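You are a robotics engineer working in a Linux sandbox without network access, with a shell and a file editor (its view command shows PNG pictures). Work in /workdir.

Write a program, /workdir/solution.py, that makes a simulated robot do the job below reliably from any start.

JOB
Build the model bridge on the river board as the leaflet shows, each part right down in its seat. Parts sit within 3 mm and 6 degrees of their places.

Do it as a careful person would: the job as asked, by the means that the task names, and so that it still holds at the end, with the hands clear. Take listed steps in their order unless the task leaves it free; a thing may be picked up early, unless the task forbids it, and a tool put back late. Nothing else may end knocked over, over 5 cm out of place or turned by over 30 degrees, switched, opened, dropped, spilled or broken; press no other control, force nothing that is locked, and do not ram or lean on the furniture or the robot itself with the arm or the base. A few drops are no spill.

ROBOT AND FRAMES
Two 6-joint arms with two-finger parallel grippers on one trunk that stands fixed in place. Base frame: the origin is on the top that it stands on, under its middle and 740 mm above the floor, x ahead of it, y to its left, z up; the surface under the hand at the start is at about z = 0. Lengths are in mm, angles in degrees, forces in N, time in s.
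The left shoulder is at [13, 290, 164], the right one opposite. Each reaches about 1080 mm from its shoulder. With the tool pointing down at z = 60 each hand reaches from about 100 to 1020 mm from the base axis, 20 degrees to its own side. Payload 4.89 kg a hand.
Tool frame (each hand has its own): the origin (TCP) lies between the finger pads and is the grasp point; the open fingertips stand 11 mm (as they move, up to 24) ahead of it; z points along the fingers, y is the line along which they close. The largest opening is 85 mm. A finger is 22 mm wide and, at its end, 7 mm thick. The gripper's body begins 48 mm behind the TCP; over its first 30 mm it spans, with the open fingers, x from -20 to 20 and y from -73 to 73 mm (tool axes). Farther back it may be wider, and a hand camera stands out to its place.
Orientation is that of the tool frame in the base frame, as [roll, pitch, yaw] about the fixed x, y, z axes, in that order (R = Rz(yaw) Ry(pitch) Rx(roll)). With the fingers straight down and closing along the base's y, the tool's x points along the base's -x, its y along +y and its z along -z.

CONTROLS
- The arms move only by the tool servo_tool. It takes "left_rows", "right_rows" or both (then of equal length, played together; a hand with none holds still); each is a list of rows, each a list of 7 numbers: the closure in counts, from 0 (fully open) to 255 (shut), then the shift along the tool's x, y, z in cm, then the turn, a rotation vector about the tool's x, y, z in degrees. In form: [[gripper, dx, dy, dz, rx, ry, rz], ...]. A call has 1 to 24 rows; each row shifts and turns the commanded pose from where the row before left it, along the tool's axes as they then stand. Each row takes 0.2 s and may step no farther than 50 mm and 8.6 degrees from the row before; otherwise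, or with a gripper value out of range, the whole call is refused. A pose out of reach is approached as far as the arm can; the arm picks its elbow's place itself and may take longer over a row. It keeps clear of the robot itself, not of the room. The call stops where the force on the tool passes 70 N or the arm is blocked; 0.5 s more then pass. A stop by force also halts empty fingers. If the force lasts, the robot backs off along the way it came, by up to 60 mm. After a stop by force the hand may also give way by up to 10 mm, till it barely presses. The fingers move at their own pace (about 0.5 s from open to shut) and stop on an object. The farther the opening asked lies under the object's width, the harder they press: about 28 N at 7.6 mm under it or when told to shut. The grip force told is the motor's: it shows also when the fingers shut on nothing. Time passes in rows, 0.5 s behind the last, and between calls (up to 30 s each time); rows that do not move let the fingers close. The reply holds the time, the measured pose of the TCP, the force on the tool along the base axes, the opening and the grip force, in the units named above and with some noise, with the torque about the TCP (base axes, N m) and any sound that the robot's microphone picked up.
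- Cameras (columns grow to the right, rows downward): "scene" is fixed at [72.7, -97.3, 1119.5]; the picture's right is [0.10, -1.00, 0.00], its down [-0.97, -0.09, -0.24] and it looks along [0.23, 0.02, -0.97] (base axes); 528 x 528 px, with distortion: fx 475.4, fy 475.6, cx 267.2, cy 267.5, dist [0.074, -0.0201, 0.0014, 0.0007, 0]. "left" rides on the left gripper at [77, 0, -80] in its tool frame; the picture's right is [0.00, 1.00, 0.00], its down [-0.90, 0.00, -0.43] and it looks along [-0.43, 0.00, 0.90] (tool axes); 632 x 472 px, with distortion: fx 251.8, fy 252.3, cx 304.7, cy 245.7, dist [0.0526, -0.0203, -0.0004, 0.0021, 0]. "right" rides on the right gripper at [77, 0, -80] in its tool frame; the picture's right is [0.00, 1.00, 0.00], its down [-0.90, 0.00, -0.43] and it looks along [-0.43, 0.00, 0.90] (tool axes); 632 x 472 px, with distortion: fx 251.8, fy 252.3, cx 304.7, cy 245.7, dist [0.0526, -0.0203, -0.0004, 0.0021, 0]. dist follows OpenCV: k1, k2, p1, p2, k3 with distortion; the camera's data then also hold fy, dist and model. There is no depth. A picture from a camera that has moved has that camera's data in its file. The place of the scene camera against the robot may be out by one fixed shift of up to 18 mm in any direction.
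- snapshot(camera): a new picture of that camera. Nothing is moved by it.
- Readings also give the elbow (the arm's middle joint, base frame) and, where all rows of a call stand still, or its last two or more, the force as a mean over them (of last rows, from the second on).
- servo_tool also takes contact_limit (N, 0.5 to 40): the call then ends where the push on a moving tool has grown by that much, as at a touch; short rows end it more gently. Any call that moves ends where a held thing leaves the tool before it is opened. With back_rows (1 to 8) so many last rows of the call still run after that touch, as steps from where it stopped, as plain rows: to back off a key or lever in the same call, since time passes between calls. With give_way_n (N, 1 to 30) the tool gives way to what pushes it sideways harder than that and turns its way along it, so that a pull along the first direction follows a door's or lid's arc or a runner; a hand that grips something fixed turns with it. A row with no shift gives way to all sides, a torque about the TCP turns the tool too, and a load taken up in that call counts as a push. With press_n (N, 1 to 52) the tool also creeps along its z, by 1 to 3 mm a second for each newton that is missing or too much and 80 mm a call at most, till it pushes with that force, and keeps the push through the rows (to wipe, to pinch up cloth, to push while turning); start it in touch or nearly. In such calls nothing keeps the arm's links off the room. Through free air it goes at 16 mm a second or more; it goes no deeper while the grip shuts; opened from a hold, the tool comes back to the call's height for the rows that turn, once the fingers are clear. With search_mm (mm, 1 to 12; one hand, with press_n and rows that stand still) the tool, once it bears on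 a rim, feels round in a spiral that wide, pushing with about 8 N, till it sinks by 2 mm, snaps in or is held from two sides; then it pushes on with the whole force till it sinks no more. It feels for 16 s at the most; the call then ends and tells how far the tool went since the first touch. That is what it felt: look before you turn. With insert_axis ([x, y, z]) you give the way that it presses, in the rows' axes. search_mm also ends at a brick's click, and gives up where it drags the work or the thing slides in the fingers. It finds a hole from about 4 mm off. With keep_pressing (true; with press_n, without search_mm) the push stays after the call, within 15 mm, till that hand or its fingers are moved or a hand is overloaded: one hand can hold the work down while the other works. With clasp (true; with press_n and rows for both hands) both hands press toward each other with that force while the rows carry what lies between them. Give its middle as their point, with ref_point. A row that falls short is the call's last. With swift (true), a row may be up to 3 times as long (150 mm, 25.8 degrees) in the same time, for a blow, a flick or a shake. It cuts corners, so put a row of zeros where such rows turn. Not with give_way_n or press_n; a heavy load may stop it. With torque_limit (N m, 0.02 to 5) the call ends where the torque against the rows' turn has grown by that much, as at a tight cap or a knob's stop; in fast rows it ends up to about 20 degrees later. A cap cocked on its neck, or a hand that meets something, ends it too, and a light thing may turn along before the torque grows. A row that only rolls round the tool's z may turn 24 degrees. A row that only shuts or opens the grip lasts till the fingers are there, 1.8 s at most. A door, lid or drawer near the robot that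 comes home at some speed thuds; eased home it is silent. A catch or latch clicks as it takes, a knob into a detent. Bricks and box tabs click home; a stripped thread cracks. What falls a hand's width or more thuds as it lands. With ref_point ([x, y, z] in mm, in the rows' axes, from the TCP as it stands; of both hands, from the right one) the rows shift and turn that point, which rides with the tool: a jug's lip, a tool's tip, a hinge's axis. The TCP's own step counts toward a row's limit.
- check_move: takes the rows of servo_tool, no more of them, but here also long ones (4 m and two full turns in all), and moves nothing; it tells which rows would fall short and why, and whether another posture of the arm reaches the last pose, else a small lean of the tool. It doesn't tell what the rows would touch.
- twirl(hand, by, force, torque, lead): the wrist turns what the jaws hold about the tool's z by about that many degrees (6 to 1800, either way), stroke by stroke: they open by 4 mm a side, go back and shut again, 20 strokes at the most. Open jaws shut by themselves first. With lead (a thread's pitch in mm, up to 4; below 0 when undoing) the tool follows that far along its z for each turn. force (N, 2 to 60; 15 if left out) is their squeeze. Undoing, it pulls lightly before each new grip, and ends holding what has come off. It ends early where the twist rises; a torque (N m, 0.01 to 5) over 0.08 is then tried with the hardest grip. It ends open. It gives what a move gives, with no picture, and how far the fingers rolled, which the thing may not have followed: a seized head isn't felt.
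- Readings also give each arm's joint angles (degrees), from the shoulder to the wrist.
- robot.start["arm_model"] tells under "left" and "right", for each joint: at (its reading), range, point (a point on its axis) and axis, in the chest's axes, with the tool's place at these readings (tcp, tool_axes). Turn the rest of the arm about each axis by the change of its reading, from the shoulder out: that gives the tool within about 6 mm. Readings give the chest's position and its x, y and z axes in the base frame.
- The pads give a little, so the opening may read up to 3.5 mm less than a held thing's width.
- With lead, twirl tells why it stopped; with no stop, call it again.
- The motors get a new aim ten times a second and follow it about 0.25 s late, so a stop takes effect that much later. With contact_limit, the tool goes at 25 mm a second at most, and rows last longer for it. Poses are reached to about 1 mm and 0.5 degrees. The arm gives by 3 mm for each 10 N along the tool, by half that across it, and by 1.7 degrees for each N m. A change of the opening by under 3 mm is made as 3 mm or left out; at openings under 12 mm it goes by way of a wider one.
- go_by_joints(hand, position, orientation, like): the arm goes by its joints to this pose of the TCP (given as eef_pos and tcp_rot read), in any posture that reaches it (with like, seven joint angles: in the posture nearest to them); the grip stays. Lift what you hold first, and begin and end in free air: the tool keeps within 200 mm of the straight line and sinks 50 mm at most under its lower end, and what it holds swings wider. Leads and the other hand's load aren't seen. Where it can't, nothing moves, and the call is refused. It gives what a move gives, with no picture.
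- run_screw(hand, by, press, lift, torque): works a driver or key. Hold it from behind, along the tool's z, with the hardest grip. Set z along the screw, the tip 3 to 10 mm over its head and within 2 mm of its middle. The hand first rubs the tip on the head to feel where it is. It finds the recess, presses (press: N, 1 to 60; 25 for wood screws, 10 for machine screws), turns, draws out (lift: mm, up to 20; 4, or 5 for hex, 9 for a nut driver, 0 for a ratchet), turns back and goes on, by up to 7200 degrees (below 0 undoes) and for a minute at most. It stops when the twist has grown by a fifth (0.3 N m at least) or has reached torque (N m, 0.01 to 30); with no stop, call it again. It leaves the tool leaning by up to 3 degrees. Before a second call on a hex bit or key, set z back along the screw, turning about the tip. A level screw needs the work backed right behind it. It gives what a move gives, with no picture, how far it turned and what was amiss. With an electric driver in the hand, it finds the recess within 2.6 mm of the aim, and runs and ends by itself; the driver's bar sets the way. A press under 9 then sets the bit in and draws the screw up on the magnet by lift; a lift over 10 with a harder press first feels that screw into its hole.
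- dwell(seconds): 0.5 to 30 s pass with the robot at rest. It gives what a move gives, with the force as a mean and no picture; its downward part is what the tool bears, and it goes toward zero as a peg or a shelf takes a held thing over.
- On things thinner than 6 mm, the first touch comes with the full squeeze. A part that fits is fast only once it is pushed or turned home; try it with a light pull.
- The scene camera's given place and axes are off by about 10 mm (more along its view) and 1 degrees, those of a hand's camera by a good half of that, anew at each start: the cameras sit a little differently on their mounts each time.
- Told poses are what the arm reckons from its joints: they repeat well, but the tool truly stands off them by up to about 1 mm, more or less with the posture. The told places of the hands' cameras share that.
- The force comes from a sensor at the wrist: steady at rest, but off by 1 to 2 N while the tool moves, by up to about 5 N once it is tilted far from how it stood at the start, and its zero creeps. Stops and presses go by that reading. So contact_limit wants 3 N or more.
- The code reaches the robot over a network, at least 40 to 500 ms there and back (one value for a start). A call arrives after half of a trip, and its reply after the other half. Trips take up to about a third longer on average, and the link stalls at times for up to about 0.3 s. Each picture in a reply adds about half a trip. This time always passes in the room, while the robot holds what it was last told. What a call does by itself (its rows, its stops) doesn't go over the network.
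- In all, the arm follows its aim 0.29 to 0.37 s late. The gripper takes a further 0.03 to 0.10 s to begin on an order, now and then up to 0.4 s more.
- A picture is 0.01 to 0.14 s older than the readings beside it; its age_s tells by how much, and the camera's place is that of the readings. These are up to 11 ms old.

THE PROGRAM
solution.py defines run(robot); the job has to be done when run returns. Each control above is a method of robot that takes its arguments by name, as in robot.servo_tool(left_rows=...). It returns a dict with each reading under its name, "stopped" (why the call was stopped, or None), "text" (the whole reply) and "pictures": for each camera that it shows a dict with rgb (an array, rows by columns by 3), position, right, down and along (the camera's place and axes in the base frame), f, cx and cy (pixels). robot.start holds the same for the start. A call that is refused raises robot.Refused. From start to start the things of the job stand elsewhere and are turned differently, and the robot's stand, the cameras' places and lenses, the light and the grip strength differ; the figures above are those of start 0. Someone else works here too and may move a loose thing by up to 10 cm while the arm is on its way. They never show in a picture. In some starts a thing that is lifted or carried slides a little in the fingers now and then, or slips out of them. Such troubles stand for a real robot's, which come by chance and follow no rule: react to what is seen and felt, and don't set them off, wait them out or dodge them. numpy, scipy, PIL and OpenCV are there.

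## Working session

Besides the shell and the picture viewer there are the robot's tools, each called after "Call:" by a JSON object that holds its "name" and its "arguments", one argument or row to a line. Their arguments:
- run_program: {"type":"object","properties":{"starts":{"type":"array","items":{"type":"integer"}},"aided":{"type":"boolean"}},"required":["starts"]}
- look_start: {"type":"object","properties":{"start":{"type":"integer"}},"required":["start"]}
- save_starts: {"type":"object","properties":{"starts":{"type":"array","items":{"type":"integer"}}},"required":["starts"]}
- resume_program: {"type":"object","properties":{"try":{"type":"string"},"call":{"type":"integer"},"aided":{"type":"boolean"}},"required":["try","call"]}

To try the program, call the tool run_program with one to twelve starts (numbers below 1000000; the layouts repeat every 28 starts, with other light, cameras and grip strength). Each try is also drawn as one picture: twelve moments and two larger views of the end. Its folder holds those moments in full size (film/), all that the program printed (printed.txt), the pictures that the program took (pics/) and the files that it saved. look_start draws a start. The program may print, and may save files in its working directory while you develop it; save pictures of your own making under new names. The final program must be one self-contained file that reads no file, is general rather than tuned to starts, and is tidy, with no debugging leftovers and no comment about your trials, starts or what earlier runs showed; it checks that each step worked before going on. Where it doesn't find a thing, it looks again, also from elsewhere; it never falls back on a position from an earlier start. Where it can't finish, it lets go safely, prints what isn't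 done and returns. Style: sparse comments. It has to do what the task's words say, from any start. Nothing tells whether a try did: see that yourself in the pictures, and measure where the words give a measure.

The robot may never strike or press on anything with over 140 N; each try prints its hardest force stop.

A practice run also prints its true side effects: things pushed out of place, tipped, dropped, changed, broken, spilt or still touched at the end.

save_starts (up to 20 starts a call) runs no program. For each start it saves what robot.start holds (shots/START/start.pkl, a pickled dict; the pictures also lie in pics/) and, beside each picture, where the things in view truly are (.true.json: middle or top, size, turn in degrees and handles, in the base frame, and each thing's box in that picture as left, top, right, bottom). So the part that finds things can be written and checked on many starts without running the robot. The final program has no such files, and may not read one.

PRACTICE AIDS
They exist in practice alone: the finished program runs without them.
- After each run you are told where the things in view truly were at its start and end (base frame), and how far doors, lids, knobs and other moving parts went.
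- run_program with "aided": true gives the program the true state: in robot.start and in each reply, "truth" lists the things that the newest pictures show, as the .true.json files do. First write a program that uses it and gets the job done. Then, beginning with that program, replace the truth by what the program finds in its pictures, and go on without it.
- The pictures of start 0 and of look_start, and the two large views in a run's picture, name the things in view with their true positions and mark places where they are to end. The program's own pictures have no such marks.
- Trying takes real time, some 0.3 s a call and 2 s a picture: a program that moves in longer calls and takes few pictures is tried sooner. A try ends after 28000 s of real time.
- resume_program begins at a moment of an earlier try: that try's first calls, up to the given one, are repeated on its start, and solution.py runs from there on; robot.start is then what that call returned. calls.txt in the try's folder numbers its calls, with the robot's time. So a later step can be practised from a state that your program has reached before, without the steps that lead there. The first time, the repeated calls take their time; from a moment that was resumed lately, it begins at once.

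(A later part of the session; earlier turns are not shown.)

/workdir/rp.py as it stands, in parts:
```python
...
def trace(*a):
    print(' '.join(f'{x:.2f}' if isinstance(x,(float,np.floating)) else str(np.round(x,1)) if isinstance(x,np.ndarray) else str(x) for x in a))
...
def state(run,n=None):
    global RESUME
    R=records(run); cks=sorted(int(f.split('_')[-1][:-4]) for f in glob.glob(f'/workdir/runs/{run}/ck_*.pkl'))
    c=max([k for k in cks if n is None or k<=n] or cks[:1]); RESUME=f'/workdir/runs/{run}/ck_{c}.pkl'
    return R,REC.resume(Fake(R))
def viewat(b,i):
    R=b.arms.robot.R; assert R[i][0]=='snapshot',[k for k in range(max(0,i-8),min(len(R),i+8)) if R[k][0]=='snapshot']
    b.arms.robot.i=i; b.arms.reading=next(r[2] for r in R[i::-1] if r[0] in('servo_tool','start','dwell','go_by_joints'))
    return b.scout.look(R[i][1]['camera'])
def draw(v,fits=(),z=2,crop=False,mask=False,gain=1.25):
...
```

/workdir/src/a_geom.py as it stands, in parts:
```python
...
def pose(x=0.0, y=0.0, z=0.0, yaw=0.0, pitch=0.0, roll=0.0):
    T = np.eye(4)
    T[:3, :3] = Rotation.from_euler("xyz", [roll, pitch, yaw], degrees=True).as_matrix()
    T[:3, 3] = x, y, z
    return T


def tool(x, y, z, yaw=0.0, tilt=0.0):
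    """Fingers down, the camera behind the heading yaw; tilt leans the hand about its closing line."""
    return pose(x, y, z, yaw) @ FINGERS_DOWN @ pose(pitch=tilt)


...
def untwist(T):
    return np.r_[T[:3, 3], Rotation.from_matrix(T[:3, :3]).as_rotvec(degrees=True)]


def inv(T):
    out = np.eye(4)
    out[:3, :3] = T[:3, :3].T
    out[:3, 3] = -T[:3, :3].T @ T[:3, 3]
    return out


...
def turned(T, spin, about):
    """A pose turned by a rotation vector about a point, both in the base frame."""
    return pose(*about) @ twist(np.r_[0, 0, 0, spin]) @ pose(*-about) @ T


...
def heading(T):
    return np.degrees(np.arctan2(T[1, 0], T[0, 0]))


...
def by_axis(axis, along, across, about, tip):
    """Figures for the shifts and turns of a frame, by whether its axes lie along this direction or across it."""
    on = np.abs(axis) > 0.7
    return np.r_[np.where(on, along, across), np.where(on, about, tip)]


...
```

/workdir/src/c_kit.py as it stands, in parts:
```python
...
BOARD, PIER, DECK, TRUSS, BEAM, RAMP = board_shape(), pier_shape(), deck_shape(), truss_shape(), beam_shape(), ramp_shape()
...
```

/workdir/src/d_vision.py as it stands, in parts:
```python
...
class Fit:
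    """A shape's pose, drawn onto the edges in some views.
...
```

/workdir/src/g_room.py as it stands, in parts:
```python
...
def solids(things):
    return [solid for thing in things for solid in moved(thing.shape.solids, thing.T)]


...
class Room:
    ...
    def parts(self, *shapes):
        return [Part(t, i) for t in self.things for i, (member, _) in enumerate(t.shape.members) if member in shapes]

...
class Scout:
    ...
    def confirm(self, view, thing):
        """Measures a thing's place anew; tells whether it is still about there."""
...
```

```bash
cd /workdir && cat src/e_motion.py src/f_grips.py
```

```text
# ---------------------------------------------------------------- moving

class Setback(Exception):
    """A step did not work out. lost: the shape that has gone missing, and where it was last known to be."""

    def __init__(self, text, lost=None):
        super().__init__(text)
        self.lost = lost


class Load:
    """A part in a hand: its shape, its pose in the tool's frame, its width between the pads, and whether that pose is sure."""

    def __init__(self, shape, T, width, sure=True):
        self.shape, self.T, self.width, self.sure = shape, T, width, sure


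def carried_cloud(load):
    if load:
        return np.r_[hand_cloud(load.width)[::4], apply(load.T, load.shape.cloud[::3]), apply(load.T, load.shape.hull.points)]
    return hand_cloud(85)[::4]


def rest_poses(hand):
    poses = []
    for angle, span, z in itertools.product((10, -15, 35, -40, 60, -80, -120, -160, 90, 120), (400, 300), (380, 500)):
        a = -SIDE[hand] * angle
        poses.append(tool(*(SHOULDER[hand] + apply(pose(yaw=a), [span, 0, 0]))[:2], z, a))
    return [T for T, slack in zip(poses, Posture(hand, poses).slack()) if slack > 10]


def crossings(hand, A, B, wide):
    """Simple ways from A to B: straight, round the shoulder, and by a stop nearer to it or farther out."""
    for span, arc in itertools.product((None, 400, 520, 330)[:1 + 3 * wide], (False, True)):
        stops = [A, B]
        if span:
            half = sweep(hand, A, B, True)
            stops.insert(1, half[(len(half) - 1) // 2].copy())
            stops[1][:2, 3] = SHOULDER[hand][:2] + span * unit(stops[1][:2, 3] - SHOULDER[hand][:2])
        yield stops, arc


class Arms:
    """Plays paths on the arms and keeps track of the commanded poses."""

    def __init__(self, robot, room):
        self.robot, self.reading, self.room = robot, robot.start, room
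        self.aim = {h: self.measured(h) for h in HANDS}
        self.doubt = dict.fromkeys(HANDS, 0.3)
        self.opening, self.load = dict.fromkeys(HANDS, 85), dict.fromkeys(HANDS)
        self.rests = {h: rest_poses(h) for h in HANDS}

    def measured(self, hand):
        return pose(*self.reading[hand + "_eef_pos"], *self.reading[hand + "_tcp_rot"][::-1])

    def gap(self, hand):
        return self.reading[hand + "_finger_gap"]

    def force(self, hand):
        return np.array(self.reading.get(hand + "_mean force") or self.reading[hand + "_wrist_force"], float)

    def rows(self, hand, poses):
        steps = [untwist(inv(a) @ b) * [0.1, 0.1, 0.1, 1, 1, 1] for a, b in zip([self.aim[hand]] + poses, poses)]
        return [[255 - 3 * self.opening[hand], *map(float, step)] for step in steps]

    def play(self, hand, poses=(), still=0, retreating=False, **options):
        """Runs through the poses; tells whether a touch ended the move."""
        path = [T for a, b in itertools.pairwise([self.aim[hand], *poses]) for T in between(a, b, 49, 8.5)]
        poses = path + [path[-1] if path else self.aim[hand]] * still
        for i in range(0, len(poses), 24):
            chunk, start, load = poses[i:i + 24], self.aim[hand], self.load[hand]
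            try:
                self.reading = self.robot.servo_tool(**{hand + "_rows": self.rows(hand, chunk)}, **options)
            except self.robot.Refused as refusal:
                raise Setback(f"a move of the {hand} hand was refused: {refusal}") from None
            stop, end, reached = self.reading["stopped"] or "", chunk[-1], self.measured(hand)
            touched = "as much as was asked" in stop
            if touched:
                way = unit(end[:3, 3] - start[:3, 3])
                self.aim[hand] = shifted(end, way * (way @ (reached - end)[:3, 3]))
            elif "press_n" in options:
                self.aim[hand], self.doubt[hand] = raised(reached, -0.36 * self.force(hand)[2]), 4.0
            elif stop or np.abs(untwist(inv(end) @ reached)).max() > 8:
                self.aim[hand], self.doubt[hand], stop = reached, 4.0, stop or "it fell short"
            else:
                self.aim[hand] = end
            if load and ("left the tool" in stop or self.gap(hand) < load.width - 4):
                self.load[hand] = None
                raise Setback(f"the {load.shape.name} slipped out of the {hand} hand", (load.shape, apply(reached @ load.T, load.shape.middle)))
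            if touched:
                return True
            if stop:
                passed = [start] + chunk
                last = np.argmin([np.linalg.norm(untwist(inv(T) @ reached)) for T in passed])
                if not retreating:
                    self.play(hand, [passed[max(0, last - 1)]], retreating=True)
                raise Setback(f"the {hand} hand was stopped: {stop}")
        if path and still and not options:
            # Resting poses scatter about the commanded one, so their running mean tells where that lies.
            gain = self.doubt[hand] / (self.doubt[hand] + 1)
            self.aim[hand] = self.aim[hand] @ twist(gain * untwist(inv(self.aim[hand]) @ self.measured(hand)))
            self.doubt[hand] = gain + 0.05
        return False

    def line(self, hand, goal, step=30.0, still=0, **options):
        return self.play(hand, between(self.aim[hand], goal, step), still, **options)

    def press(self, hand, force, poses=(), still=4):
        self.play(hand, poses, still, press_n=force, insert_axis=[float(v) for v in -self.aim[hand][2, :3]])

    def press_home(self, hand):
        for _ in range(4):
            self.press(hand, 9)
            if self.force(hand)[2] > 6:
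                return

    def set_fingers(self, hand, opening):
        self.opening[hand] = min(85, opening)
        if opening:
            self.load[hand] = None
        self.play(hand, still=2)

    def rise(self, hand, height):
        """Goes straight up to this height, or as far toward it as the arm can."""
        poses = [raised(self.aim[hand], dz) for dz in np.arange(0, height - self.aim[hand][2, 3] + 10, 20)]
        if len(poses) > 1:
            slack = Posture(hand, poses).slack()
            slack = np.minimum(slack, Posture(hand, poses).slack_to(Posture(OTHER[hand], self.aim[OTHER[hand]])))
            self.line(hand, poses[np.cumprod(slack >= min(0, slack[0] - 1)).sum() - 1], still=2)

    def reachable(self, hand, poses):
        spaced = [poses[i] for i in np.unique(np.linspace(0, len(poses) - 1, 25).round().astype(int)[1:])]
        try:
            return "fall short" not in self.robot.check_move(**{hand + "_rows": self.rows(hand, spaced)})["text"]
        except self.robot.Refused:
            return False

    def routes(self, hand, start, goal, load, solids):
        """Ways that rise, cross over and come down again, clear of the solids and of the arm itself. Loads stay low."""
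        cloud, ends, clutter = carried_cloud(load), Posture(hand, [start, goal], load), [self.room.clutter]
        low = [apply(T, cloud)[:, 2].min() for T in (start, goal)]
        slack = min(0.0, ends.slack().min() - 1)
        link_room = min(14.0, link_clearance(Posture(hand, start), solids + clutter)[0] - 2)
        margin = min(12.0, clearance(raised(start, max(0.0, 120 - low[0])), cloud, solids) - 5, clearance(goal, cloud, solids) - 1)

        def ways(level, plain):
            A, B = (raised(T, max(0.0, level - z)) for T, z in zip((start, goal), low))
            while B[2, 3] > goal[2, 3] and Posture(hand, B).bend[0] < 15 and np.linalg.norm((B - goal)[:2, 3]) < 80:
                B = shifted(B, 10 * unit((SHOULDER[hand] - B[:3, 3]) * [1, 1, 0]))
            ascent = between(start, A, 30) + [A] if A[2, 3] > start[2, 3] + 1 else []
            descent = [B] + between(B, goal, 35) if B[2, 3] > goal[2, 3] else []
            for stops, arc in crossings(hand, A, B, level >= 120) if plain else ((way, False) for way in detours(hand, A, B, load, slack)):
                onward = [T for a, b in itertools.pairwise(stops) for T in sweep(hand, a, b, arc)] + descent
                posture = Posture(hand, ascent + onward, load)
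                if posture.slack().min() >= slack and np.abs(np.diff(posture.roll)).max(initial=0) < 90:
                    if link_clearance(posture, solids + clutter).min() > link_room:
                        dense = [T for a, b in itertools.pairwise([A] + onward) for T in between(a, b, 16, 6)]
                        if clearance(dense, cloud, solids + clutter * (level < 120)) > margin:
                            yield ascent + onward

        found = False
        if link_clearance(Posture(hand, goal), solids + clutter)[0] > link_room:
            for level in [24, 42, 66, 98] * bool(load) + [120, 160, 220, 300]:
                for path in ways(level, True):
                    found = True
                    yield path
            if not found:
                yield from ways(150, False)

    def refuges(self, hand, coming):
        """Poses in which this arm would be clear of the other one's coming postures; the present one comes first."""
        return [T for T in [self.aim[hand]] + self.rests[hand] if all(p.slack_to(Posture(hand, T)).min() > 0 for p in coming)]

    def make_way(self, hand, coming, polite=True):
        return any(T is self.aim[hand] or not self.load[hand] and self.travel(hand, T, polite=polite) for T in self.refuges(hand, coming)[:6])

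    def travel(self, hand, goal, then=(), polite=False):
        """Goes to the goal through free air; the poses in then, which are to follow, have to be open as well.

        A polite move leaves the other arm where it is."""
        other, then, load = OTHER[hand], list(then), self.load[hand]
        for i, path in enumerate(itertools.islice(self.routes(hand, self.aim[hand], goal, load, self.room.obstacles()), 12)):
            posture = Posture(hand, path + then, load)
            slack = posture.slack_to(Posture(other, self.aim[other]))
            if slack.min() > min(0.0, max(slack[0] - 1, -8)) or not polite and i < 3 and self.make_way(other, [posture]):
                if self.reachable(hand, path + then):
                    self.play(hand, path, still=2)
                    return True
        return False
# ---------------------------------------------------------------- grips

# Holds for seating a part: heading of the hand, width, height of the fingertips, places along the pads, cost.
HOLDS = {PIER: [(90, 24, 12, (0,), 0), (0, 56, 12, (0,), 2)],
         DECK: [(0, 58, 2.5, (0, 20, -20, 40, -40), 0)],
         TRUSS: [(0, 6, 44, (0, 21, -21, 40, -40), 0)],
         BEAM: [(90, 10, 4, (0,), 0)],
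         RAMP: [(0, 44, 11.5, (14, 26, 38), 0)]}
# Holds from any side: a turn that takes y to the closing line, the width, and points midway between the pads.
ANY_HOLDS = {PIER: [(pose(yaw=90), 24, [(0, y, 17) for y in (0, 14, -14)]), (pose(), 56, [(0, 0, 17)])],
             DECK: [(pose(), 58, [(x, 0, 7) for x in (0, 40, -40, 75, -75)])],
             TRUSS: [(pose(roll=90), 72, [(x, 0, 36) for x in (21, -21, 45, -45)]),
                     (pose(), 6, [(0, 0, 54), (40, 0, 54), (-40, 0, 54), (0, 0, 14), (55, 0, 14), (-55, 0, 14)])],
             BEAM: [(pose(yaw=90), 10, [(0, y, 11) for y in (0, 16, -16)]), (pose(), 62, [(0, 0, 10)]), (pose(roll=90), 20, [(0, 0, 10)])],
             RAMP: [(pose(), 44, [(14, 0, 16), (36, 0, 22)]), (pose(roll=90, pitch=-10), 39, [(20, 0, 17.6)])]}
# How a part can be laid on the table, upright first.
LIES = {PIER: [pose(), pose(pitch=90), pose(pitch=-90), pose(roll=90), pose(roll=-90)],
        DECK: [pose(), pose(roll=180)],
        TRUSS: [pose(), pose(roll=90), pose(roll=-90)],
        BEAM: [pose(), pose(pitch=90), pose(pitch=-90)],
        RAMP: [pose(), pose(pitch=90)]}


class Grip:
    """A way to hold a shape: the tool's pose in the shape's frame, and the width between the pads."""

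    def __init__(self, T, width, cost):
        self.T, self.width, self.cost = T, width, cost
        self.tips = apply(T, box_points((-11, 11), (-width / 2 - 7, width / 2 + 7), (fingertip(width),)))


@functools.cache
def grips(shape):
    found = []
    for yaw, width, low, places, cost in HOLDS[shape]:
        for place, flip, tilt in itertools.product(places, (0, 180), (0, 10, -10, 20, -20, 30, -30, 40, -40)):
            z = low + 10 * np.cos(np.radians(tilt)) + 11 * abs(np.sin(np.radians(tilt)))
            T = pose(yaw=yaw) @ tool(place, 0, z, flip, tilt) @ pose(z=10 - fingertip(width))
            if clearance(T, hand_cloud(width + 6), shape.bodies) > 2:
                found.append(Grip(T, width, cost + (abs(place - places[0]) / 18) ** 1.5))
    return found


@functools.cache
def any_grips(shape):
    """Grips from all round, the cheaper the more of the pads bears on the part."""
    found = []
    for turn, width, points in ANY_HOLDS[shape]:
        pads = box_points((width / 2 - 1.5, 1.5 - width / 2), np.arange(-10, 11, 2), fingertip(width) - np.arange(0.75, 30, 1.5))[:, [1, 0, 2]]
        offsets = [twist((aside, 0, depth - fingertip(width), 0, 0, 0)) for aside in (0, 4, -4, 8, -8) for depth in (9, 5, 2.2, 0, -2, -4.5)]
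        for point, angle in itertools.product(points, range(0, 360, 15)):
            side = pose(*point) @ turn @ pose(pitch=angle)
            for T in side @ np.array(offsets):
                area = 3 * (shape.hull.distance(apply(T, pads)) < 0).reshape(2, -1).sum(1).min()
                if area > 45:
                    cost = 200 / area + np.linalg.norm(point - shape.middle) / 60
                    found += [Grip(T, width, cost), Grip(T @ np.diag([-1, -1, 1, 1]), width, cost)]
    return found


def tightness(room, ample):
    return np.where(room > 1.5, 4 * np.maximum(1 - room / ample, 0) ** 2, np.inf)


def stance_costs(hand, tools, solids):
    """For each pose of the tool, how awkward it is for the arm to come down to it."""
    tilt, span = np.degrees(np.arccos(np.clip(-tools[:, 2, 2], -1, 1))), np.linalg.norm((tools[:, :3, 3] - SHOULDER[hand])[:, :2], axis=1)
    slack = np.min([Posture(hand, backed(tools, distance)).slack() for distance in (-2, 30, 60, 110)], 0)
    costs = tightness(slack, 20) + (tilt / 20) ** 2 + span / 700
    able = costs < np.inf
    costs[able] += tightness(link_clearance(Posture(hand, tools[able]), solids) - 14, 16)
    return costs


def usable(shape, T, holds):
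    """The grips that come from above, more or less, and stay off what the shape rests on."""
    floor = shape.lowest(T) + 0.6 - T[2, 3]
    return [g for g in holds if T[2, :3] @ g.T[:3, 2] < -0.56 and (g.tips @ T[2, :3]).min() > floor]


def descent_room(T, gap, solids):
    return clearance([backed(T, distance) for distance in (3, 12, 25, 45, 70)], hand_cloud(gap), solids)
```

```bash
cd /workdir && cat src/h_plan.py; cat runs/014_start13/trace.txt | tail -80
```

```text
# ---------------------------------------------------------------- planning

HOVER = 60.0


class Move:
    """Which hand takes which part how, and where it puts it: into a seat, or else onto the table."""

    def __init__(self, cost, hand, part, grip, target, seat=None):
        self.cost, self.hand, self.part, self.grip, self.target, self.seat = cost, hand, part, grip, target, seat
        self.opening, self.course = None, None

    def pick(self):
        return self.part.T @ self.grip.T

    def load(self):
        return Load(self.part.shape, inv(self.grip.T), self.grip.width)

    def stops(self, load, source, room, around):
        """Where the carrying may end: next to a seat, so that the part doesn't hide it."""
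        goal = self.target @ inv(load.T)
        if self.seat is None:
            yield raised(goal, 28)
            return
        cloud, above = carried_cloud(load), raised(goal, DEPTHS[load.shape] + 35)
        nearer, outward = -np.sign(goal[:2, 1] @ (goal - source)[:2, 3]), unit(room.site.T[:3, :2] @ self.seat[:2, 3])
        for out, side in itertools.product((0, 20), (55 * nearer, -55 * nearer, 0)):
            aside = shifted(above, side * goal[:3, 1] + out * outward)
            if clearance(between(above, aside, 10), cloud, around) > 1.5 and clearance(aside, cloud, around) > 13:
                if Posture(self.hand, aside, load).slack()[0] > 3:
                    yield aside


def ranked(moves, surcharge):
    """The moves, cheapest first; the surcharge is slow to reckon and is added only as far as needed."""
    ready = []
    for move in sorted((m for m in moves if m.cost < np.inf), key=lambda m: m.cost):
        while ready and ready[0].cost <= move.cost:
            yield ready.pop(0)
        move.cost += surcharge(move)
        if move.cost < np.inf:
            bisect.insort(ready, move, key=lambda m: m.cost)
    yield from ready


def varied(moves, most):
    """For each hand the first few moves that differ in its direction or in the way that the part is to lie."""
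    kinds = {hand: set() for hand in HANDS}
    for move in moves:
        kind = tuple(np.round(np.r_[2 * move.pick()[:3, 2], move.pick()[:3, 0], move.target[2, :3]]))
        if kind not in kinds[move.hand] and len(kinds[move.hand]) < most:
            kinds[move.hand].add(kind)
            yield move
        if all(len(seen) == most for seen in kinds.values()):
            return


class Planner:
    """Chooses the next move."""

    def __init__(self, room, arms, scout):
        self.room, self.arms, self.scout, self.failures = room, arms, scout, []

    def note_failure(self, move):
        self.failures.append((move.hand, move.grip, move.part.middle))

    def takes(self, part, holds, around):
        """For each hand, the grips that it can take a part with, and what each costs."""
        holds = usable(part.shape, part.T, holds)
        for hand in self.scout.hands() if holds else ():
            costs = stance_costs(hand, part.T @ np.array([grip.T for grip in holds]), around) + [grip.cost for grip in holds]
            for failed_hand, failed, place in self.failures:
                if failed_hand == hand and np.linalg.norm(place - part.middle) < 20:
                    costs += [1.5 + 4 * (np.abs(grip.T - failed.T)[:3, :3].max() < 0.3) for grip in holds]
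            if (costs < np.inf).any():
                yield hand, [grip for grip, cost in zip(holds, costs) if cost < np.inf], costs[costs < np.inf]

    def room_to_take(self, move, around):
        """Sets how wide the fingers open, and tells what the want of room costs."""
        wide, narrow = (min(85, move.grip.width + play) for play in (20, 10))
        costs = {gap: tightness(descent_room(move.pick(), gap, around), 10) + (gap < wide) for gap in (wide, narrow)}
        move.opening = min(costs, key=costs.get)
        return costs[move.opening] + np.clip(4 - 0.4 * clearance(move.pick(), hand_cloud(move.opening), [self.room.clutter]), 0, 6)

    def room_to_put(self, move, around):
        return tightness(descent_room(move.target @ move.grip.T, min(85, move.grip.width + 8), around), 6)

    def targets(self, shape, seat):
        return [self.room.site.T @ seat @ pose(yaw=turn) for turn in range(0, 360, shape.period)]

    def seatings(self, part, seat, around):
        """Moves that take a part straight to this seat, the easiest first."""
        moves, shape = [], part.shape
        for (hand, holds, costs), target in itertools.product(self.takes(part, grips(shape), around), self.targets(shape, seat)):
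            way = np.linalg.norm((target - part.T)[:2, 3]) / 1000 + abs(wrap(heading(target) - heading(part.T))) / 300
            costs = costs + stance_costs(hand, target @ np.array([grip.T for grip in holds]), around) + way
            moves += [Move(cost, hand, part, grip, target, seat) for cost, grip in zip(costs, holds)]
        return ranked(moves, lambda move: self.room_to_put(move, around) + self.room_to_take(move, around))

    def charted(self, move):
        """Whether there is a way all along for a move, which the other arm can keep out of."""
        hand, load, pick, around = move.hand, move.load(), move.pick(), self.room.obstacles(move.part)
        lifted = raised(pick, 24)
        carry = next((path for stop in itertools.islice(move.stops(load, lifted, self.room, around), 2)
                      for path in self.arms.routes(hand, lifted, stop, load, around)), None)
        go = carry and next(self.arms.routes(hand, self.arms.aim[hand], backed(pick, HOVER), None, self.room.obstacles()), None)
        if go:
            move.course = [Posture(hand, go + [pick]), Posture(hand, carry + [move.target @ move.grip.T], load)]
        trace("  chart", move.part.shape.name, hand, move.cost, bool(carry), bool(go), bool(go) and len(self.arms.refuges(OTHER[hand], move.course)))  # dev
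        return bool(go and self.arms.refuges(OTHER[hand], move.course))

    def is_clear(self, shape, seat, but):
        loose = bodies(thing for thing in self.room.things if thing is not but.thing)
        return clearance([raised(self.room.site.T @ seat, z) for z in (0, 20)], shape.cloud, loose) > 1

    def direct(self, shape):
        """The best move to a seat, with an eye to what it leaves for the other parts of the shape."""
        parts, seats = self.room.parts(shape), self.room.open_seats(shape)
        options, costs = {}, np.full((max(len(parts), len(seats)),) * 2, 30.0)
        for (i, part), (j, seat) in itertools.product(enumerate(parts), enumerate(seats)):
            moves = self.seatings(part, seat, self.room.obstacles(part))
            best = next(moves, None)
            if best and self.is_clear(shape, seat, part):
                options[i, j], costs[i, j] = itertools.chain([best], moves), best.cost

        def outlook(pair):
            rest = np.delete(np.delete(costs, pair[0], 0), pair[1], 1)
            return 1.01 * costs[pair] + rest[linear_sum_assignment(rest)].sum() - 30 * (parts[pair[0]].thing.level != 0)

        return next((move for pair in sorted(options, key=outlook) for move in varied(options[pair], 4) if self.charted(move)), None)

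    def spots(self, around):
        """Free places on the part of the table where things are known to have stood."""
        ground = Solid(np.r_[self.room.ground, apply(self.room.site.T, BOARD.hull.points), 50 * UP[None]] * [1, 1, 1e3] - [0, 0, 1e3])
        free = np.min([solid.distance(CELLS + 10 * UP) for solid in around + [self.room.clutter] if solid is not TABLE], 0)
        robot = np.min([np.linalg.norm((CELLS - base)[:, :2], axis=1) for base in (*SHOULDER.values(), 0)], 0)
        return CELLS[(ground.distance(CELLS) < 0) & (free > 45) & (robot > 170)]

    def onward_costs(self, shape, places, around):
        """For each of these upright poses, how hard it would be to take the part on from there to the open seats."""
        holds, costs = grips(shape), []
        for seat in self.room.open_seats(shape):
            best = np.full(len(places), 30.0)
            for hand, target in itertools.product(self.scout.hands(), self.targets(shape, seat)):
                stances = stance_costs(hand, target @ np.array([grip.T for grip in holds]), around)
                moves = [Move(cost + grip.cost, hand, None, grip, target) for cost, grip in zip(stances, holds)]
                for move in itertools.islice(ranked(moves, lambda move: self.room_to_put(move, around)), 2):
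                    best = np.minimum(best, move.cost + stance_costs(hand, places @ move.grip.T, around))
            costs.append(best)
        return np.mean(costs, 0)

    def set_downs(self, take, around, later):
        """Ways to end a move with the part on the table, lying as its target does; if upright, where it can go on from."""
        shape, grip, upright = take.part.shape, take.grip, lean(take.target) < 1
        grid = np.array([(x, y, yaw) for x, y, _ in self.spots(around + later) for yaw in range(0, 360, 30)]).reshape(-1, 3)
        targets = twists(grid * [1, 1, 0], grid * UP) @ take.target
        costs = take.cost + stance_costs(take.hand, targets @ grip.T, around)
        costs += sum(np.linalg.norm(grid[:, :2] - T[:2, 3], axis=1) for T in (take.part.T, self.room.site.T)) / 500
        targets, costs = targets[costs < np.inf], costs[costs < np.inf]
        if upright and len(targets):
            costs += self.onward_costs(shape, targets, around + later)

        def surcharge(move):
            free = clearance(move.target, shape.cloud, [s for s in around + later + [self.room.clutter] if s is not TABLE])
            cost = tightness(free - 12, 28) + self.room_to_put(move, around)
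            if upright and cost < np.inf:
                laid = Part(Thing(shape, move.target))
                ways = [next(self.seatings(laid, seat, around + later), None) for seat in self.room.open_seats(shape)]
                cost += 10 * ways.count(None) if any(ways) else np.inf
            return cost

        best = np.argsort(costs)[:60]
        for move in ranked([Move(costs[i], take.hand, take.part, grip, targets[i]) for i in best], surcharge):
            move.opening = take.opening
            yield move

    def lies(self, cost, hand, part, grip):
        """The ways in which the part can be laid down out of this grip; it is best upright, and worst as it lay."""
        for lie in (part.shape.laid(T, 0.0) for T in LIES[part.shape][:1 if lean(part.T) < 20 else None]):
            T = lie @ grip.T
            if usable(part.shape, lie, [grip]) and apply(T, hand_cloud(grip.width))[:, 2].min() > 0.5:
                amiss = 0 if lean(lie) < 1 else 25 + 15 * (lie[2, :3] @ part.T[2, :3] > 0.9)
                yield Move(cost + amiss + (lean(T @ FINGERS_DOWN) / 20) ** 2, hand, part, grip, lie)

    def shift(self, part, later):
        """A move that stands a part up, or lays it where it is easier to take; later: solids that will be there by then."""
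        around, holds = self.room.obstacles(part), grips(part.shape) + any_grips(part.shape)
        takes = [move for hand, fitting, costs in self.takes(part, holds, around) for grip, cost in zip(fitting, costs)
                 for move in self.lies(cost, hand, part, grip)]
        for take in varied(ranked(takes, lambda move: self.room_to_take(move, around)), 5):
            trace("  take", part.shape.name, take.hand, take.cost, take.pick()[:3, 2], take.target[2, :3])  # dev
            for move in itertools.islice(self.set_downs(take, around, later), 2):
                if self.charted(move):
                    return move

    def rising(self, shapes):
        """The solids that the steps of these shapes have yet to add to the bridge."""
        return bodies(Thing(shape, self.room.site.T @ seat) for shape in shapes for seat in self.room.open_seats(shape))

    def take_cost(self, part, around):
        moves = [Move(cost, hand, part, grip, None) for hand, holds, costs in self.takes(part, grips(part.shape), around)
                 for grip, cost in zip(holds, costs)]
        return next((move.cost for move in ranked(moves, lambda move: self.room_to_take(move, around))), np.inf)

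    def next_move(self, shape):
        """First what this step would put out of reach is fetched; then a part is seated, or it or its neighbours shifted."""
        room, order = self.room, list(SEATS)

        def shift(part):
            return self.shift(part, self.rising(order[:order.index(part.shape)]))

        for part in room.parts(*order[order.index(shape) + 1:]):
            around = room.obstacles(part)
            if self.take_cost(part, around + self.rising([shape])) > self.take_cost(part, around) + 4 and (move := shift(part)):
                return move
        own = room.parts(shape)
        near = [part for part in room.parts(*order) if part.shape not in (shape, TRUSS)
                and (part.thing.level != 0 or any(clearance(p.T, shape.cloud, bodies([part.thing])) < 35 for p in own))]
        return self.direct(shape) or next(filter(None, map(shift, own + near)), None)
#137   chart ramp right 6.81 True True 39
#137 move ramp right 6.81 [388.1 -735.5 34.5] 147.69 0.11 64 to [200.0 -80.0 0.0] False
#140 confirm ramp 0.57 0.82 1.00 210 [2.2 0.0 -1.8 -0.0 -0.3 -0.0]
#143 took False 44.00 [-0.4 -0.0 0.4 0.3 -0.4 0.0] [-0.0 -0.3 0.6]
#149 laid ramp [197.7 -80.4 -0.4 -0.0 0.2 -179.7] -0.49
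#151 CHECKPOINT
#151   take beam right 0.99 [-0.0 -0.0 -1.0] [0.0 0.0 1.0]
#151   chart beam right 5.96 True True 39
#151 move beam right 5.96 [364.4 -631.7 27.2] 226.56 0.13 30 to [440.0 -520.0 0.0] False
#155 confirm beam 0.94 0.95 1.00 109 [0.9 -1.4 0.6 -0.0 0.0 -0.5]
#158 took False 10.00 [0.0 -0.4 1.3 0.0 -0.0 0.0] [0.2 -0.2 0.5]
#162 laid beam [440.1 -520.0 -0.4 -0.1 0.2 150.1] -0.51
#164 CHECKPOINT
#164   take ramp right 0.47 [-0.0 -0.0 -1.0] [0.0 0.0 1.0]
#164   chart ramp right 6.72 True True 39
#164 move ramp right 6.72 [158.4 -737.4 32.9] 150.65 0.28 64 to [360.0 -120.0 0.0] False
#167 confirm ramp 0.57 0.84 1.00 210 [-0.2 -1.7 -0.4 -0.1 0.0 -0.3]
#170 took False 44.00 [-0.7 -0.1 0.2 0.2 -0.1 0.0] [0.1 -0.5 0.6]
#176 laid ramp [360.0 -119.5 -1.2 0.2 -0.1 149.9] -1.31
#178 CHECKPOINT
#178   take beam right 0.92 [-0.0 -0.0 -1.0] [0.0 0.0 1.0]
#178   chart beam right 6.56 True True 39
#178 move beam right 6.56 [289.1 -807.1 28.0] 136.00 0.16 30 to [440.0 -200.0 0.0] False
#183 confirm beam 0.95 0.88 1.00 109 [3.2 1.2 -0.2 0.1 -0.1 0.5]
#186 took False 10.00 [0.5 -0.3 1.5 0.2 -0.5 -0.3] [0.3 -0.5 0.8]
#192 laid beam [440.6 -200.0 -0.2 -0.0 -0.1 0.0] -0.21
#194 CHECKPOINT
#194   chart truss right 1.84 True True 39
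#194 move truss right 1.84 [350.9 -384.5 81.9] 273.13 9.98 26 to [260.0 -381.5 53.3] True
#198 confirm rack 0.57 0.69 0.98 386 [1.6 -0.3 0.9 -0.4 0.3 0.1]
#201 took False 5.90 [0.1 0.1 0.2 0.1 0.1 -0.2] [0.5 0.1 -0.2]
#205  held 103 0.38 [1.0 -1.2 -0.1 -1.2 -0.5 -0.2] 0.55 [10.9 -0.9 -6.9 -0.9 -7.9 -0.2]
#205  site 521 0.77 [0.4 -0.8 -0.4 -0.3 -0.0 -0.1]
#205  bearers 379 0.84 [-0.0 -0.1 0.1 -0.0 0.0 -0.1]
#211  held 106 0.42 [1.3 -0.9 0.0 -0.7 -0.6 -0.3] 0.47 [11.5 -0.4 2.9 -0.3 -7.6 -0.2]
#211  site 778 0.80 [-0.0 0.2 -0.0 0.1 -0.0 0.0]
#211  bearers 562 0.85 [-0.0 -0.1 0.0 -0.0 0.0 -0.1]
#213  down [0.7 0.9 5.0 9.8 -0.3 0.3] [-0.5 0.3 -1.5] False
#214  slide [0.1 -2.1 1.2 10.0 -0.0 0.3] [0.3 0.9 3.7] False
#215  right [-0.5 -1.5 0.8 -0.2 0.4 0.3] [1.0 -2.0 6.9] False
#216  press [-0.7 -1.3 0.8 -0.1 0.3 0.3] [1.6 -1.4 7.9] False
#219  site 638 0.68 [-0.1 -0.2 0.0 -0.1 0.0 0.1]
#219 SEATED truss 285 0.64 [0.3 1.4 0.2 0.8 -0.8 0.5] 0.57 [9.4 2.4 8.2 1.9 -3.6 0.4] 433.00
#219 CHECKPOINT
#219   chart truss left 5.54 True True 10
#219 move truss left 5.54 [393.4 -359.1 82.7] 93.16 10.32 26 to [216.6 -384.5 53.1] True
#227 confirm rack 0.80 0.91 0.94 231 [-0.7 0.4 -0.7 0.4 -0.3 0.1]
#230 took False 5.90 [-0.4 0.5 0.1 -0.1 0.1 0.1] [-0.8 0.6 1.1]
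#236  held 90 0.69 [-0.5 -0.1 -0.1 0.1 0.1 -0.0] 0.69 [-0.3 -0.1 2.0 -0.1 -1.3 0.1]
#236  site 278 0.43 [0.2 0.6 0.3 -0.1 -0.0 -0.1]
#236  bearers 72 0.87 [0.0 -0.1 0.0 -0.0 -0.0 -0.2]
#239  held 90 0.72 [-0.0 -0.0 -0.1 -0.0 0.0 0.0] 0.72 [-0.0 -0.0 -0.1 -0.0 0.0 0.0]
#239  site 556 0.43 [-0.1 -0.1 -0.0 0.0 0.0 -0.0]
#239  bearers 152 0.83 [0.0 -0.1 0.1 -0.0 -0.0 -0.2]
#241  down [-0.7 -2.0 8.7 -10.2 0.3 0.3] [0.5 -0.0 0.5] True
#242  slide [0.5 1.1 6.7 -9.9 -0.1 0.2] [0.6 -0.2 0.7] False
#243  right [-0.4 1.2 -0.3 0.2 0.2 0.1] [1.8 1.8 5.0] False
#244  press [-0.6 1.0 -0.4 0.1 0.2 0.0] [2.2 2.4 8.0] False
#247  site 456 0.52 [0.0 0.4 0.1 -0.1 0.0 0.1]
#247   still truss 152 0.06 [0.6 0.0 -1.5 1.2 0.4 0.4] 0.14 [0.6 -4.4 -5.4 0.0 0.5 0.3] 481.30
#247 SETBACK a truss does not seem to be in its seat 481.30 [259.3 -381.2 89.6]
#247 CHECKPOINT
#261 examined truss [271.1 -384.1 61.2] 4 0.49 0.60 3.72 [259.6 -380.8 130.7 -120.7 -132.0 -0.6]
#265 SETBACK no way was found to bring a truss to its seat 511.30 None
#265 CHECKPOINT
#269 SETBACK no way was found to bring a truss to its seat 515.80 None
#269 CHECKPOINT
#273 SETBACK no way was found to bring a truss to its seat 520.20 None
#273 CHECKPOINT
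#277 SETBACK no way was found to bring a truss to its seat 524.70 None
#277 CHECKPOINT
#281 SETBACK no way was found to bring a truss to its seat 529.20 None
#281 CHECKPOINT
#285 SETBACK no way was found to bring a truss to its seat 533.50 None
#285 CHECKPOINT
#289 SETBACK no way was found to bring a truss to its seat 538.00 None
#289 CHECKPOINT
#293 SETBACK no way was found to bring a truss to its seat 542.50 None
#293 CHECKPOINT
#297 SETBACK no way was found to bring a truss to its seat 547.00 None
```

```bash
cd /workdir && export OMP_NUM_THREADS=1 OPENBLAS_NUM_THREADS=1 && cat load.py mont.py ed.py mk.py && cat > t_a.py <<'E'
exec(open('/workdir/rp.py').read())
R,b=state('014_start13',194)
ims=[]
for i in (198,205,211,219):
    v=viewat(b,i); ims.append(draw(v,z=1.5))
cv2.imwrite('v/a.png',np.vstack([np.hstack(ims[:2]),np.hstack(ims[2:])]))
for i in range(199,220):
    r=R[i]
    if r[0]=='servo_tool': print(i,len(r[1].get('right_rows',[])),{k:v for k,v in r[1].items() if 'rows' not in k},r[2]['t'],r[2]['right_eef_pos'],r[2]['right_wrist_force'],r[2]['right_moment'],r[2]['right_finger_gap'],r[2]['right_grip_force'],r[2]['stopped'])
    else: print(i,r[0])
E
python t_a.py
```

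```text
import glob
for f in sorted(glob.glob('/workdir/src/*.py')): exec(compile(open(f).read(),f,'exec'))
exec(open('/workdir/devtail.py').read())
from dev import *
NAMES={'river board':BOARD,'bridge pier':PIER,'road deck':DECK,'bridge truss':TRUSS,'cross beam':BEAM,'road ramp':RAMP,'truss holder':HOLDER,'leaflet':LEAFLET}
def tpose(t): return pose(*t['centre'][:2],t['foot_top_z'][0],t['yaw']+(90 if t['name']=='leaflet' else 0))
import sys,cv2,numpy as np
def mont(files,out,cols=3,scale=1.0):
    ims=[]
    for f in files:
        im=cv2.imread(f) if isinstance(f,str) else f.copy()
        if scale!=1: im=cv2.resize(im,None,fx=scale,fy=scale,interpolation=cv2.INTER_CUBIC if scale>1 else cv2.INTER_AREA)
        if isinstance(f,str): cv2.putText(im,f.split('/')[-1],(4,14),0,0.5,(0,255,255),1)
        ims.append(im)
    H=max(i.shape[0] for i in ims);W=max(i.shape[1] for i in ims)
    ims=[cv2.copyMakeBorder(i,0,H-i.shape[0],0,W-i.shape[1],0) for i in ims]
    while len(ims)%cols: ims.append(np.zeros_like(ims[0]))
    cv2.imwrite(out,np.vstack([np.hstack(ims[r:r+cols]) for r in range(0,len(ims),cols)]))
if __name__=='__main__':
    mont(sys.argv[4:],sys.argv[1],int(sys.argv[2]),float(sys.argv[3]))
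def edit(p,*pairs):
    p='/workdir/'+p; s=open(p).read()
    for a,b in pairs:
        if isinstance(a,tuple):
            i=s.index(a[0]); j=s.index(a[1],i) if a[1] else len(s); s=s[:i]+b+s[j:]
        else:
            assert s.count(a)==1,(p,a,s.count(a)); s=s.replace(a,b)
    open(p,'w').write(s)
import sys,glob,re
parts=[open(f).read().strip('\n') for f in sorted(glob.glob('/workdir/src/*.py'))]
s='\n\n\n'.join(parts)+'\n'
if 'final' in sys.argv: s=''.join(l for l in s.splitlines(True) if not l.rstrip().endswith('# dev'))
else: s+='\n\n'+open('/workdir/devtail.py').read()
for a in sys.argv[1:]:
    if a.endswith('.pkl'): s+=f'\nRESUME={"/workdir/runs/"+a!r}\n'
    elif a.endswith('.py'): s+='\n'+open(a).read()
open('/workdir/solution.py','w').write(s); compile(s,'solution.py','exec'); print(len(s.splitlines()),'lines')
199 1 {} 399.9 [350.2, -382.2, 134.5] [0.5, 0.6, -0.3] [-0.12, 0.04, -0.03] 25.9 0.0 None
200 11 {'contact_limit': 8} 403.3 [350.5, -382.6, 82.8] [0.3, -0.1, -0.5] [-0.02, 0.02, 0.01] 25.9 0.0 None
201 2 {} 404.8 [350.5, -382.5, 82.9] [0.4, 0.2, -0.2] [-0.05, 0.04, -0.01] 5.9 30.1 None
202 3 {} 406.4 [350.4, -382.4, 106.8] [0.5, -0.9, -1.4] [0.09, 0.03, -0.04] 5.9 30.0 None
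203 check_move
204 4 {} 408.3 [314.9, -375.0, 167.0] [1.2, -1.0, -1.1] [0.1, 0.13, -0.04] 5.9 30.8 None
205 snapshot
206 2 {} 410.4 [261.1, -378.9, 168.7] [0.9, -0.1, -2.1] [-0.07, 0.1, -0.06] 5.9 29.9 None
207 2 {} 411.7 [254.8, -379.5, 151.4] [0.8, 0.2, -1.1] [-0.06, 0.07, -0.03] 5.9 30.3 None
208 10 {'contact_limit': 3.5} 414.6 [254.9, -379.0, 131.6] [0.5, -0.9, 0.0] [0.1, 0.03, -0.02] 5.9 30.5 None
209 4 {} 416.3 [254.3, -379.7, 147.0] [0.2, 0.5, -2.8] [-0.2, -0.01, -0.04] 5.9 30.0 None
210 4 {'contact_limit': 6} 418.0 [260.7, -379.3, 146.0] [-0.2, 0.1, -2.1] [-0.11, -0.06, 0.0] 5.9 30.2 None
211 snapshot
212 2 {} 420.0 [272.6, -379.4, 140.7] [-0.2, 0.5, -1.5] [-0.06, 0.01, 0.01] 5.9 30.2 None
213 6 {'contact_limit': 3.5} 422.2 [272.7, -379.3, 131.6] [-0.3, -0.5, -1.5] [-0.05, 0.06, 0.04] 5.9 29.8 None
214 6 {'press_n': 3, 'insert_axis': [0.4231487824013113, 0.19783160423602916, 0.8841989393330477]} 424.3 [275.9, -379.3, 127.8] [-0.7, 0.1, 3.8] [-0.24, 0.2, 0.04] 5.9 30.4 None
215 7 {'press_n': 6, 'insert_axis': [0.4226182617406995, 0.197704918367102, 0.8844809608446793]} 426.6 [262.1, -380.4, 128.6] [2.0, 0.6, 5.9] [-0.39, -0.01, 0.0] 5.9 30.2 None
216 4 {'press_n': 9, 'insert_axis': [0.4383711467890773, 0.021959496261725192, 0.8985257470917347]} 428.3 [262.1, -380.8, 128.6] [1.0, 1.7, 8.4] [-0.38, 0.03, -0.03] 5.9 30.2 None
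217 2 {} 430.7 [261.9, -380.7, 128.8] [1.1, 0.1, -2.9] [-0.19, 0.11, -0.09] 14.0 0.1 None
218 7 {} 433.0 [262.5, -381.0, 184.7] [0.6, 0.2, -3.1] [-0.22, 0.03, -0.05] 14.0 0.0 None
219 snapshot
```

View /workdir/v/a.png

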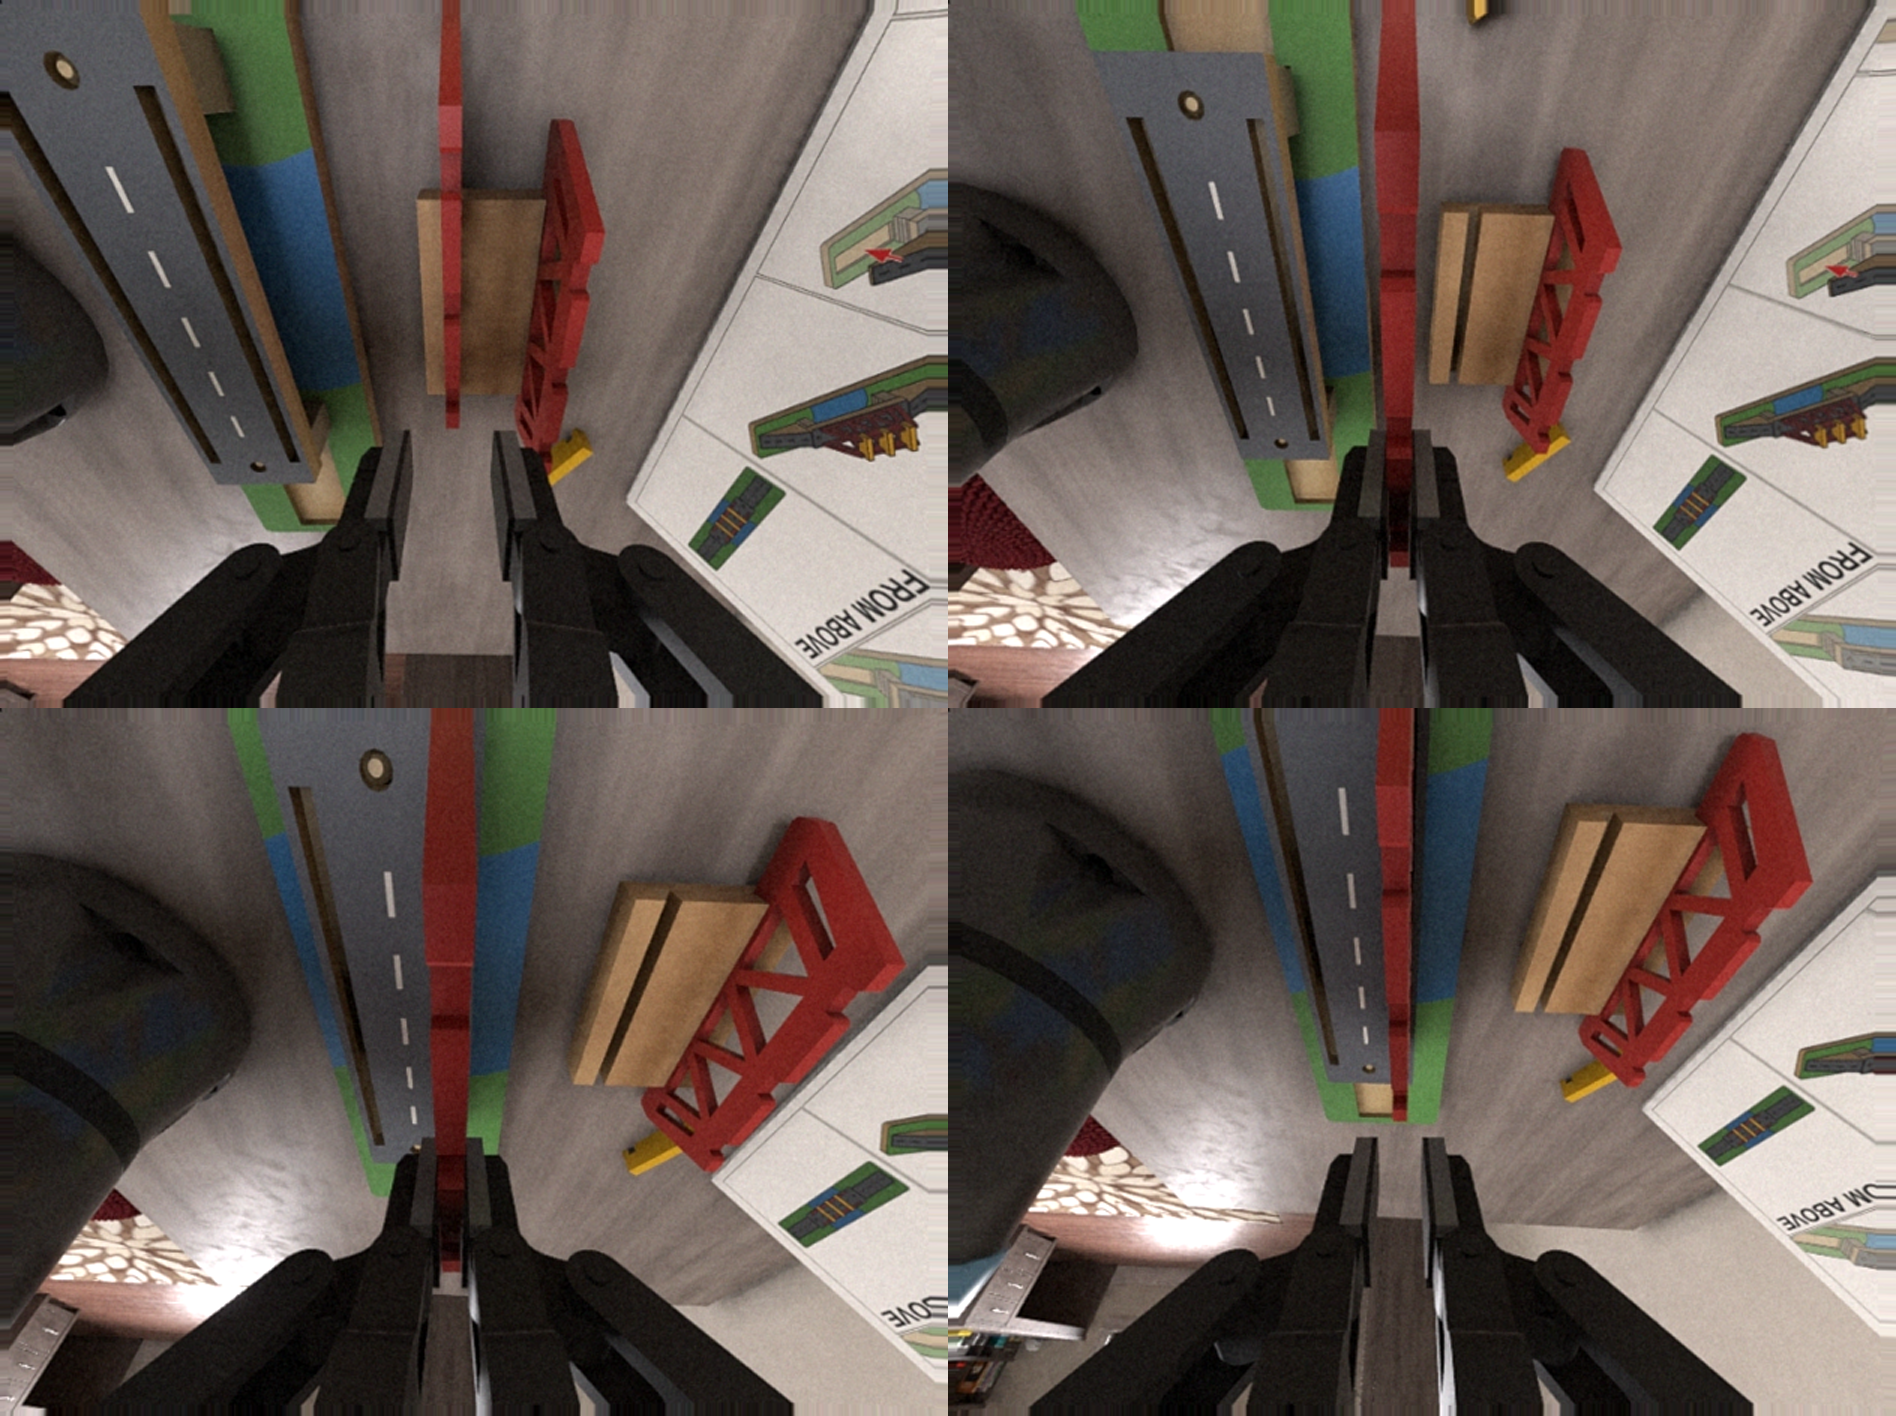

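```bash
cd /workdir && export OMP_NUM_THREADS=1 OPENBLAS_NUM_THREADS=1 && cat > t_a.py <<'E'
exec(open('/workdir/rp.py').read())
R,b=state('014_start13',194)
part=[p for p in b.room.parts(TRUSS)]
v=viewat(b,198); th=part[0].thing; print(untwist(th.T)); b.scout.confirm(v,th)
T=pose(*R[201][2]['right_eef_pos'],*R[201][2]['right_tcp_rot'][::-1])
p=min(part,key=lambda p:np.linalg.norm(p.middle-T[:3,3]))
L=inv(T)@p.T; print('load',untwist(L)); L[1,3]=0
print('rack',th.T[:3,3],heading(th.T),'truss',p.T[:3,3])
ims=[]
for i in (205,211):
    v=viewat(b,i); guess=v.tool@L; around=solids([b.room.site]); closing=L[1,:3]
    def fitted(start, along, down, swing, search):
        spread = by_axis(closing, 0.3, along, swing, 0.4); spread[2] = down
        f=Fit([v], TRUSS, start, spread, around, search * spread * (spread > 1), held=True); f.held=True; f.others=around; return f
    fs=[fitted(guess,.6,.15,1,0)]+[fitted(turned(guess, a * v.tool[:3, 1], v.tool[:3, 3]),2,5,5,1.6) for a in (0,12,-12)]
    for f in fs: trace(i,f.support,f.count,untwist(inv(guess)@f.T),f.doubt)
    ims+=[draw(v,[f],z=2)[:800,500:720] for f in fs[:3]]
cv2.imwrite('v/a.png',np.hstack(ims))
E
python t_a.py; grep -i -E "truss|holder" runs/014_start13/*.txt | grep -v trace | head
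```

```text
[ 373.05 -385.73    0.19    0.01   -0.02   93.13]
confirm rack 0.57 0.69 0.98 386 [ 1.6 -0.3  0.9 -0.4  0.3  0.1]
load [   9.81   -0.02   69.35 -179.19    0.23   15.82]
rack [ 373.28 -384.16    1.06] 93.22114609889701 truss [ 351.24 -385.34   12.92]
205 0.38 103 [ 1.1 -0.8 -0.1 -1.  -0.5 -0.3] [0.3 0.2 0.1 0.1 0.1 0.1]
205 0.34 120 [ 0.7 -0.5 10.3 -0.8  7.6 -0.4] [0.4 0.2 0.2 0.1 0.2 0.1]
205 0.54 107 [11.4 -0.9 -6.5 -1.1 -8.  -0.4] [0.6 0.1 0.3 0.1 0.2 0. ]
205 0.38 117 [-8.9 -0.7  6.7 -1.2  9.7 -0.5] [0.4 0.2 0.2 0.1 0.2 0.1]
211 0.28 105 [ 0.3  0.2  0.3 -0.3  0.6 -0.4] [0.3 0.2 0.1 0.2 0.1 0.1]
211 0.26 118 [ 5.7 -0.2  9.  -0.4  4.9 -0.4] [0.5 0.2 0.2 0.2 0.2 0.1]
211 0.47 94 [ 16.1  -0.1  -1.5  -0.4 -13.   -0.5] [0.5 0.2 0.2 0.2 0.1 0.1]
211 0.22 116 [-4.8 -0.1 12.9 -0.1 14.3 -0. ] [0.3 0.2 0.1 0.2 0.2 0.1]
runs/014_start13/printed.txt:a truss does not seem to be in its seat
runs/014_start13/printed.txt:no way was found to bring a truss to its seat
runs/014_start13/printed.txt:no way was found to bring a truss to its seat
runs/014_start13/printed.txt:no way was found to bring a truss to its seat
runs/014_start13/printed.txt:no way was found to bring a truss to its seat
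runs/014_start13/printed.txt:no way was found to bring a truss to its seat
runs/014_start13/printed.txt:no way was found to bring a truss to its seat
runs/014_start13/printed.txt:no way was found to bring a truss to its seat
runs/014_start13/printed.txt:no way was found to bring a truss to its seat
runs/014_start13/printed.txt:no way was found to bring a truss to its seat
```

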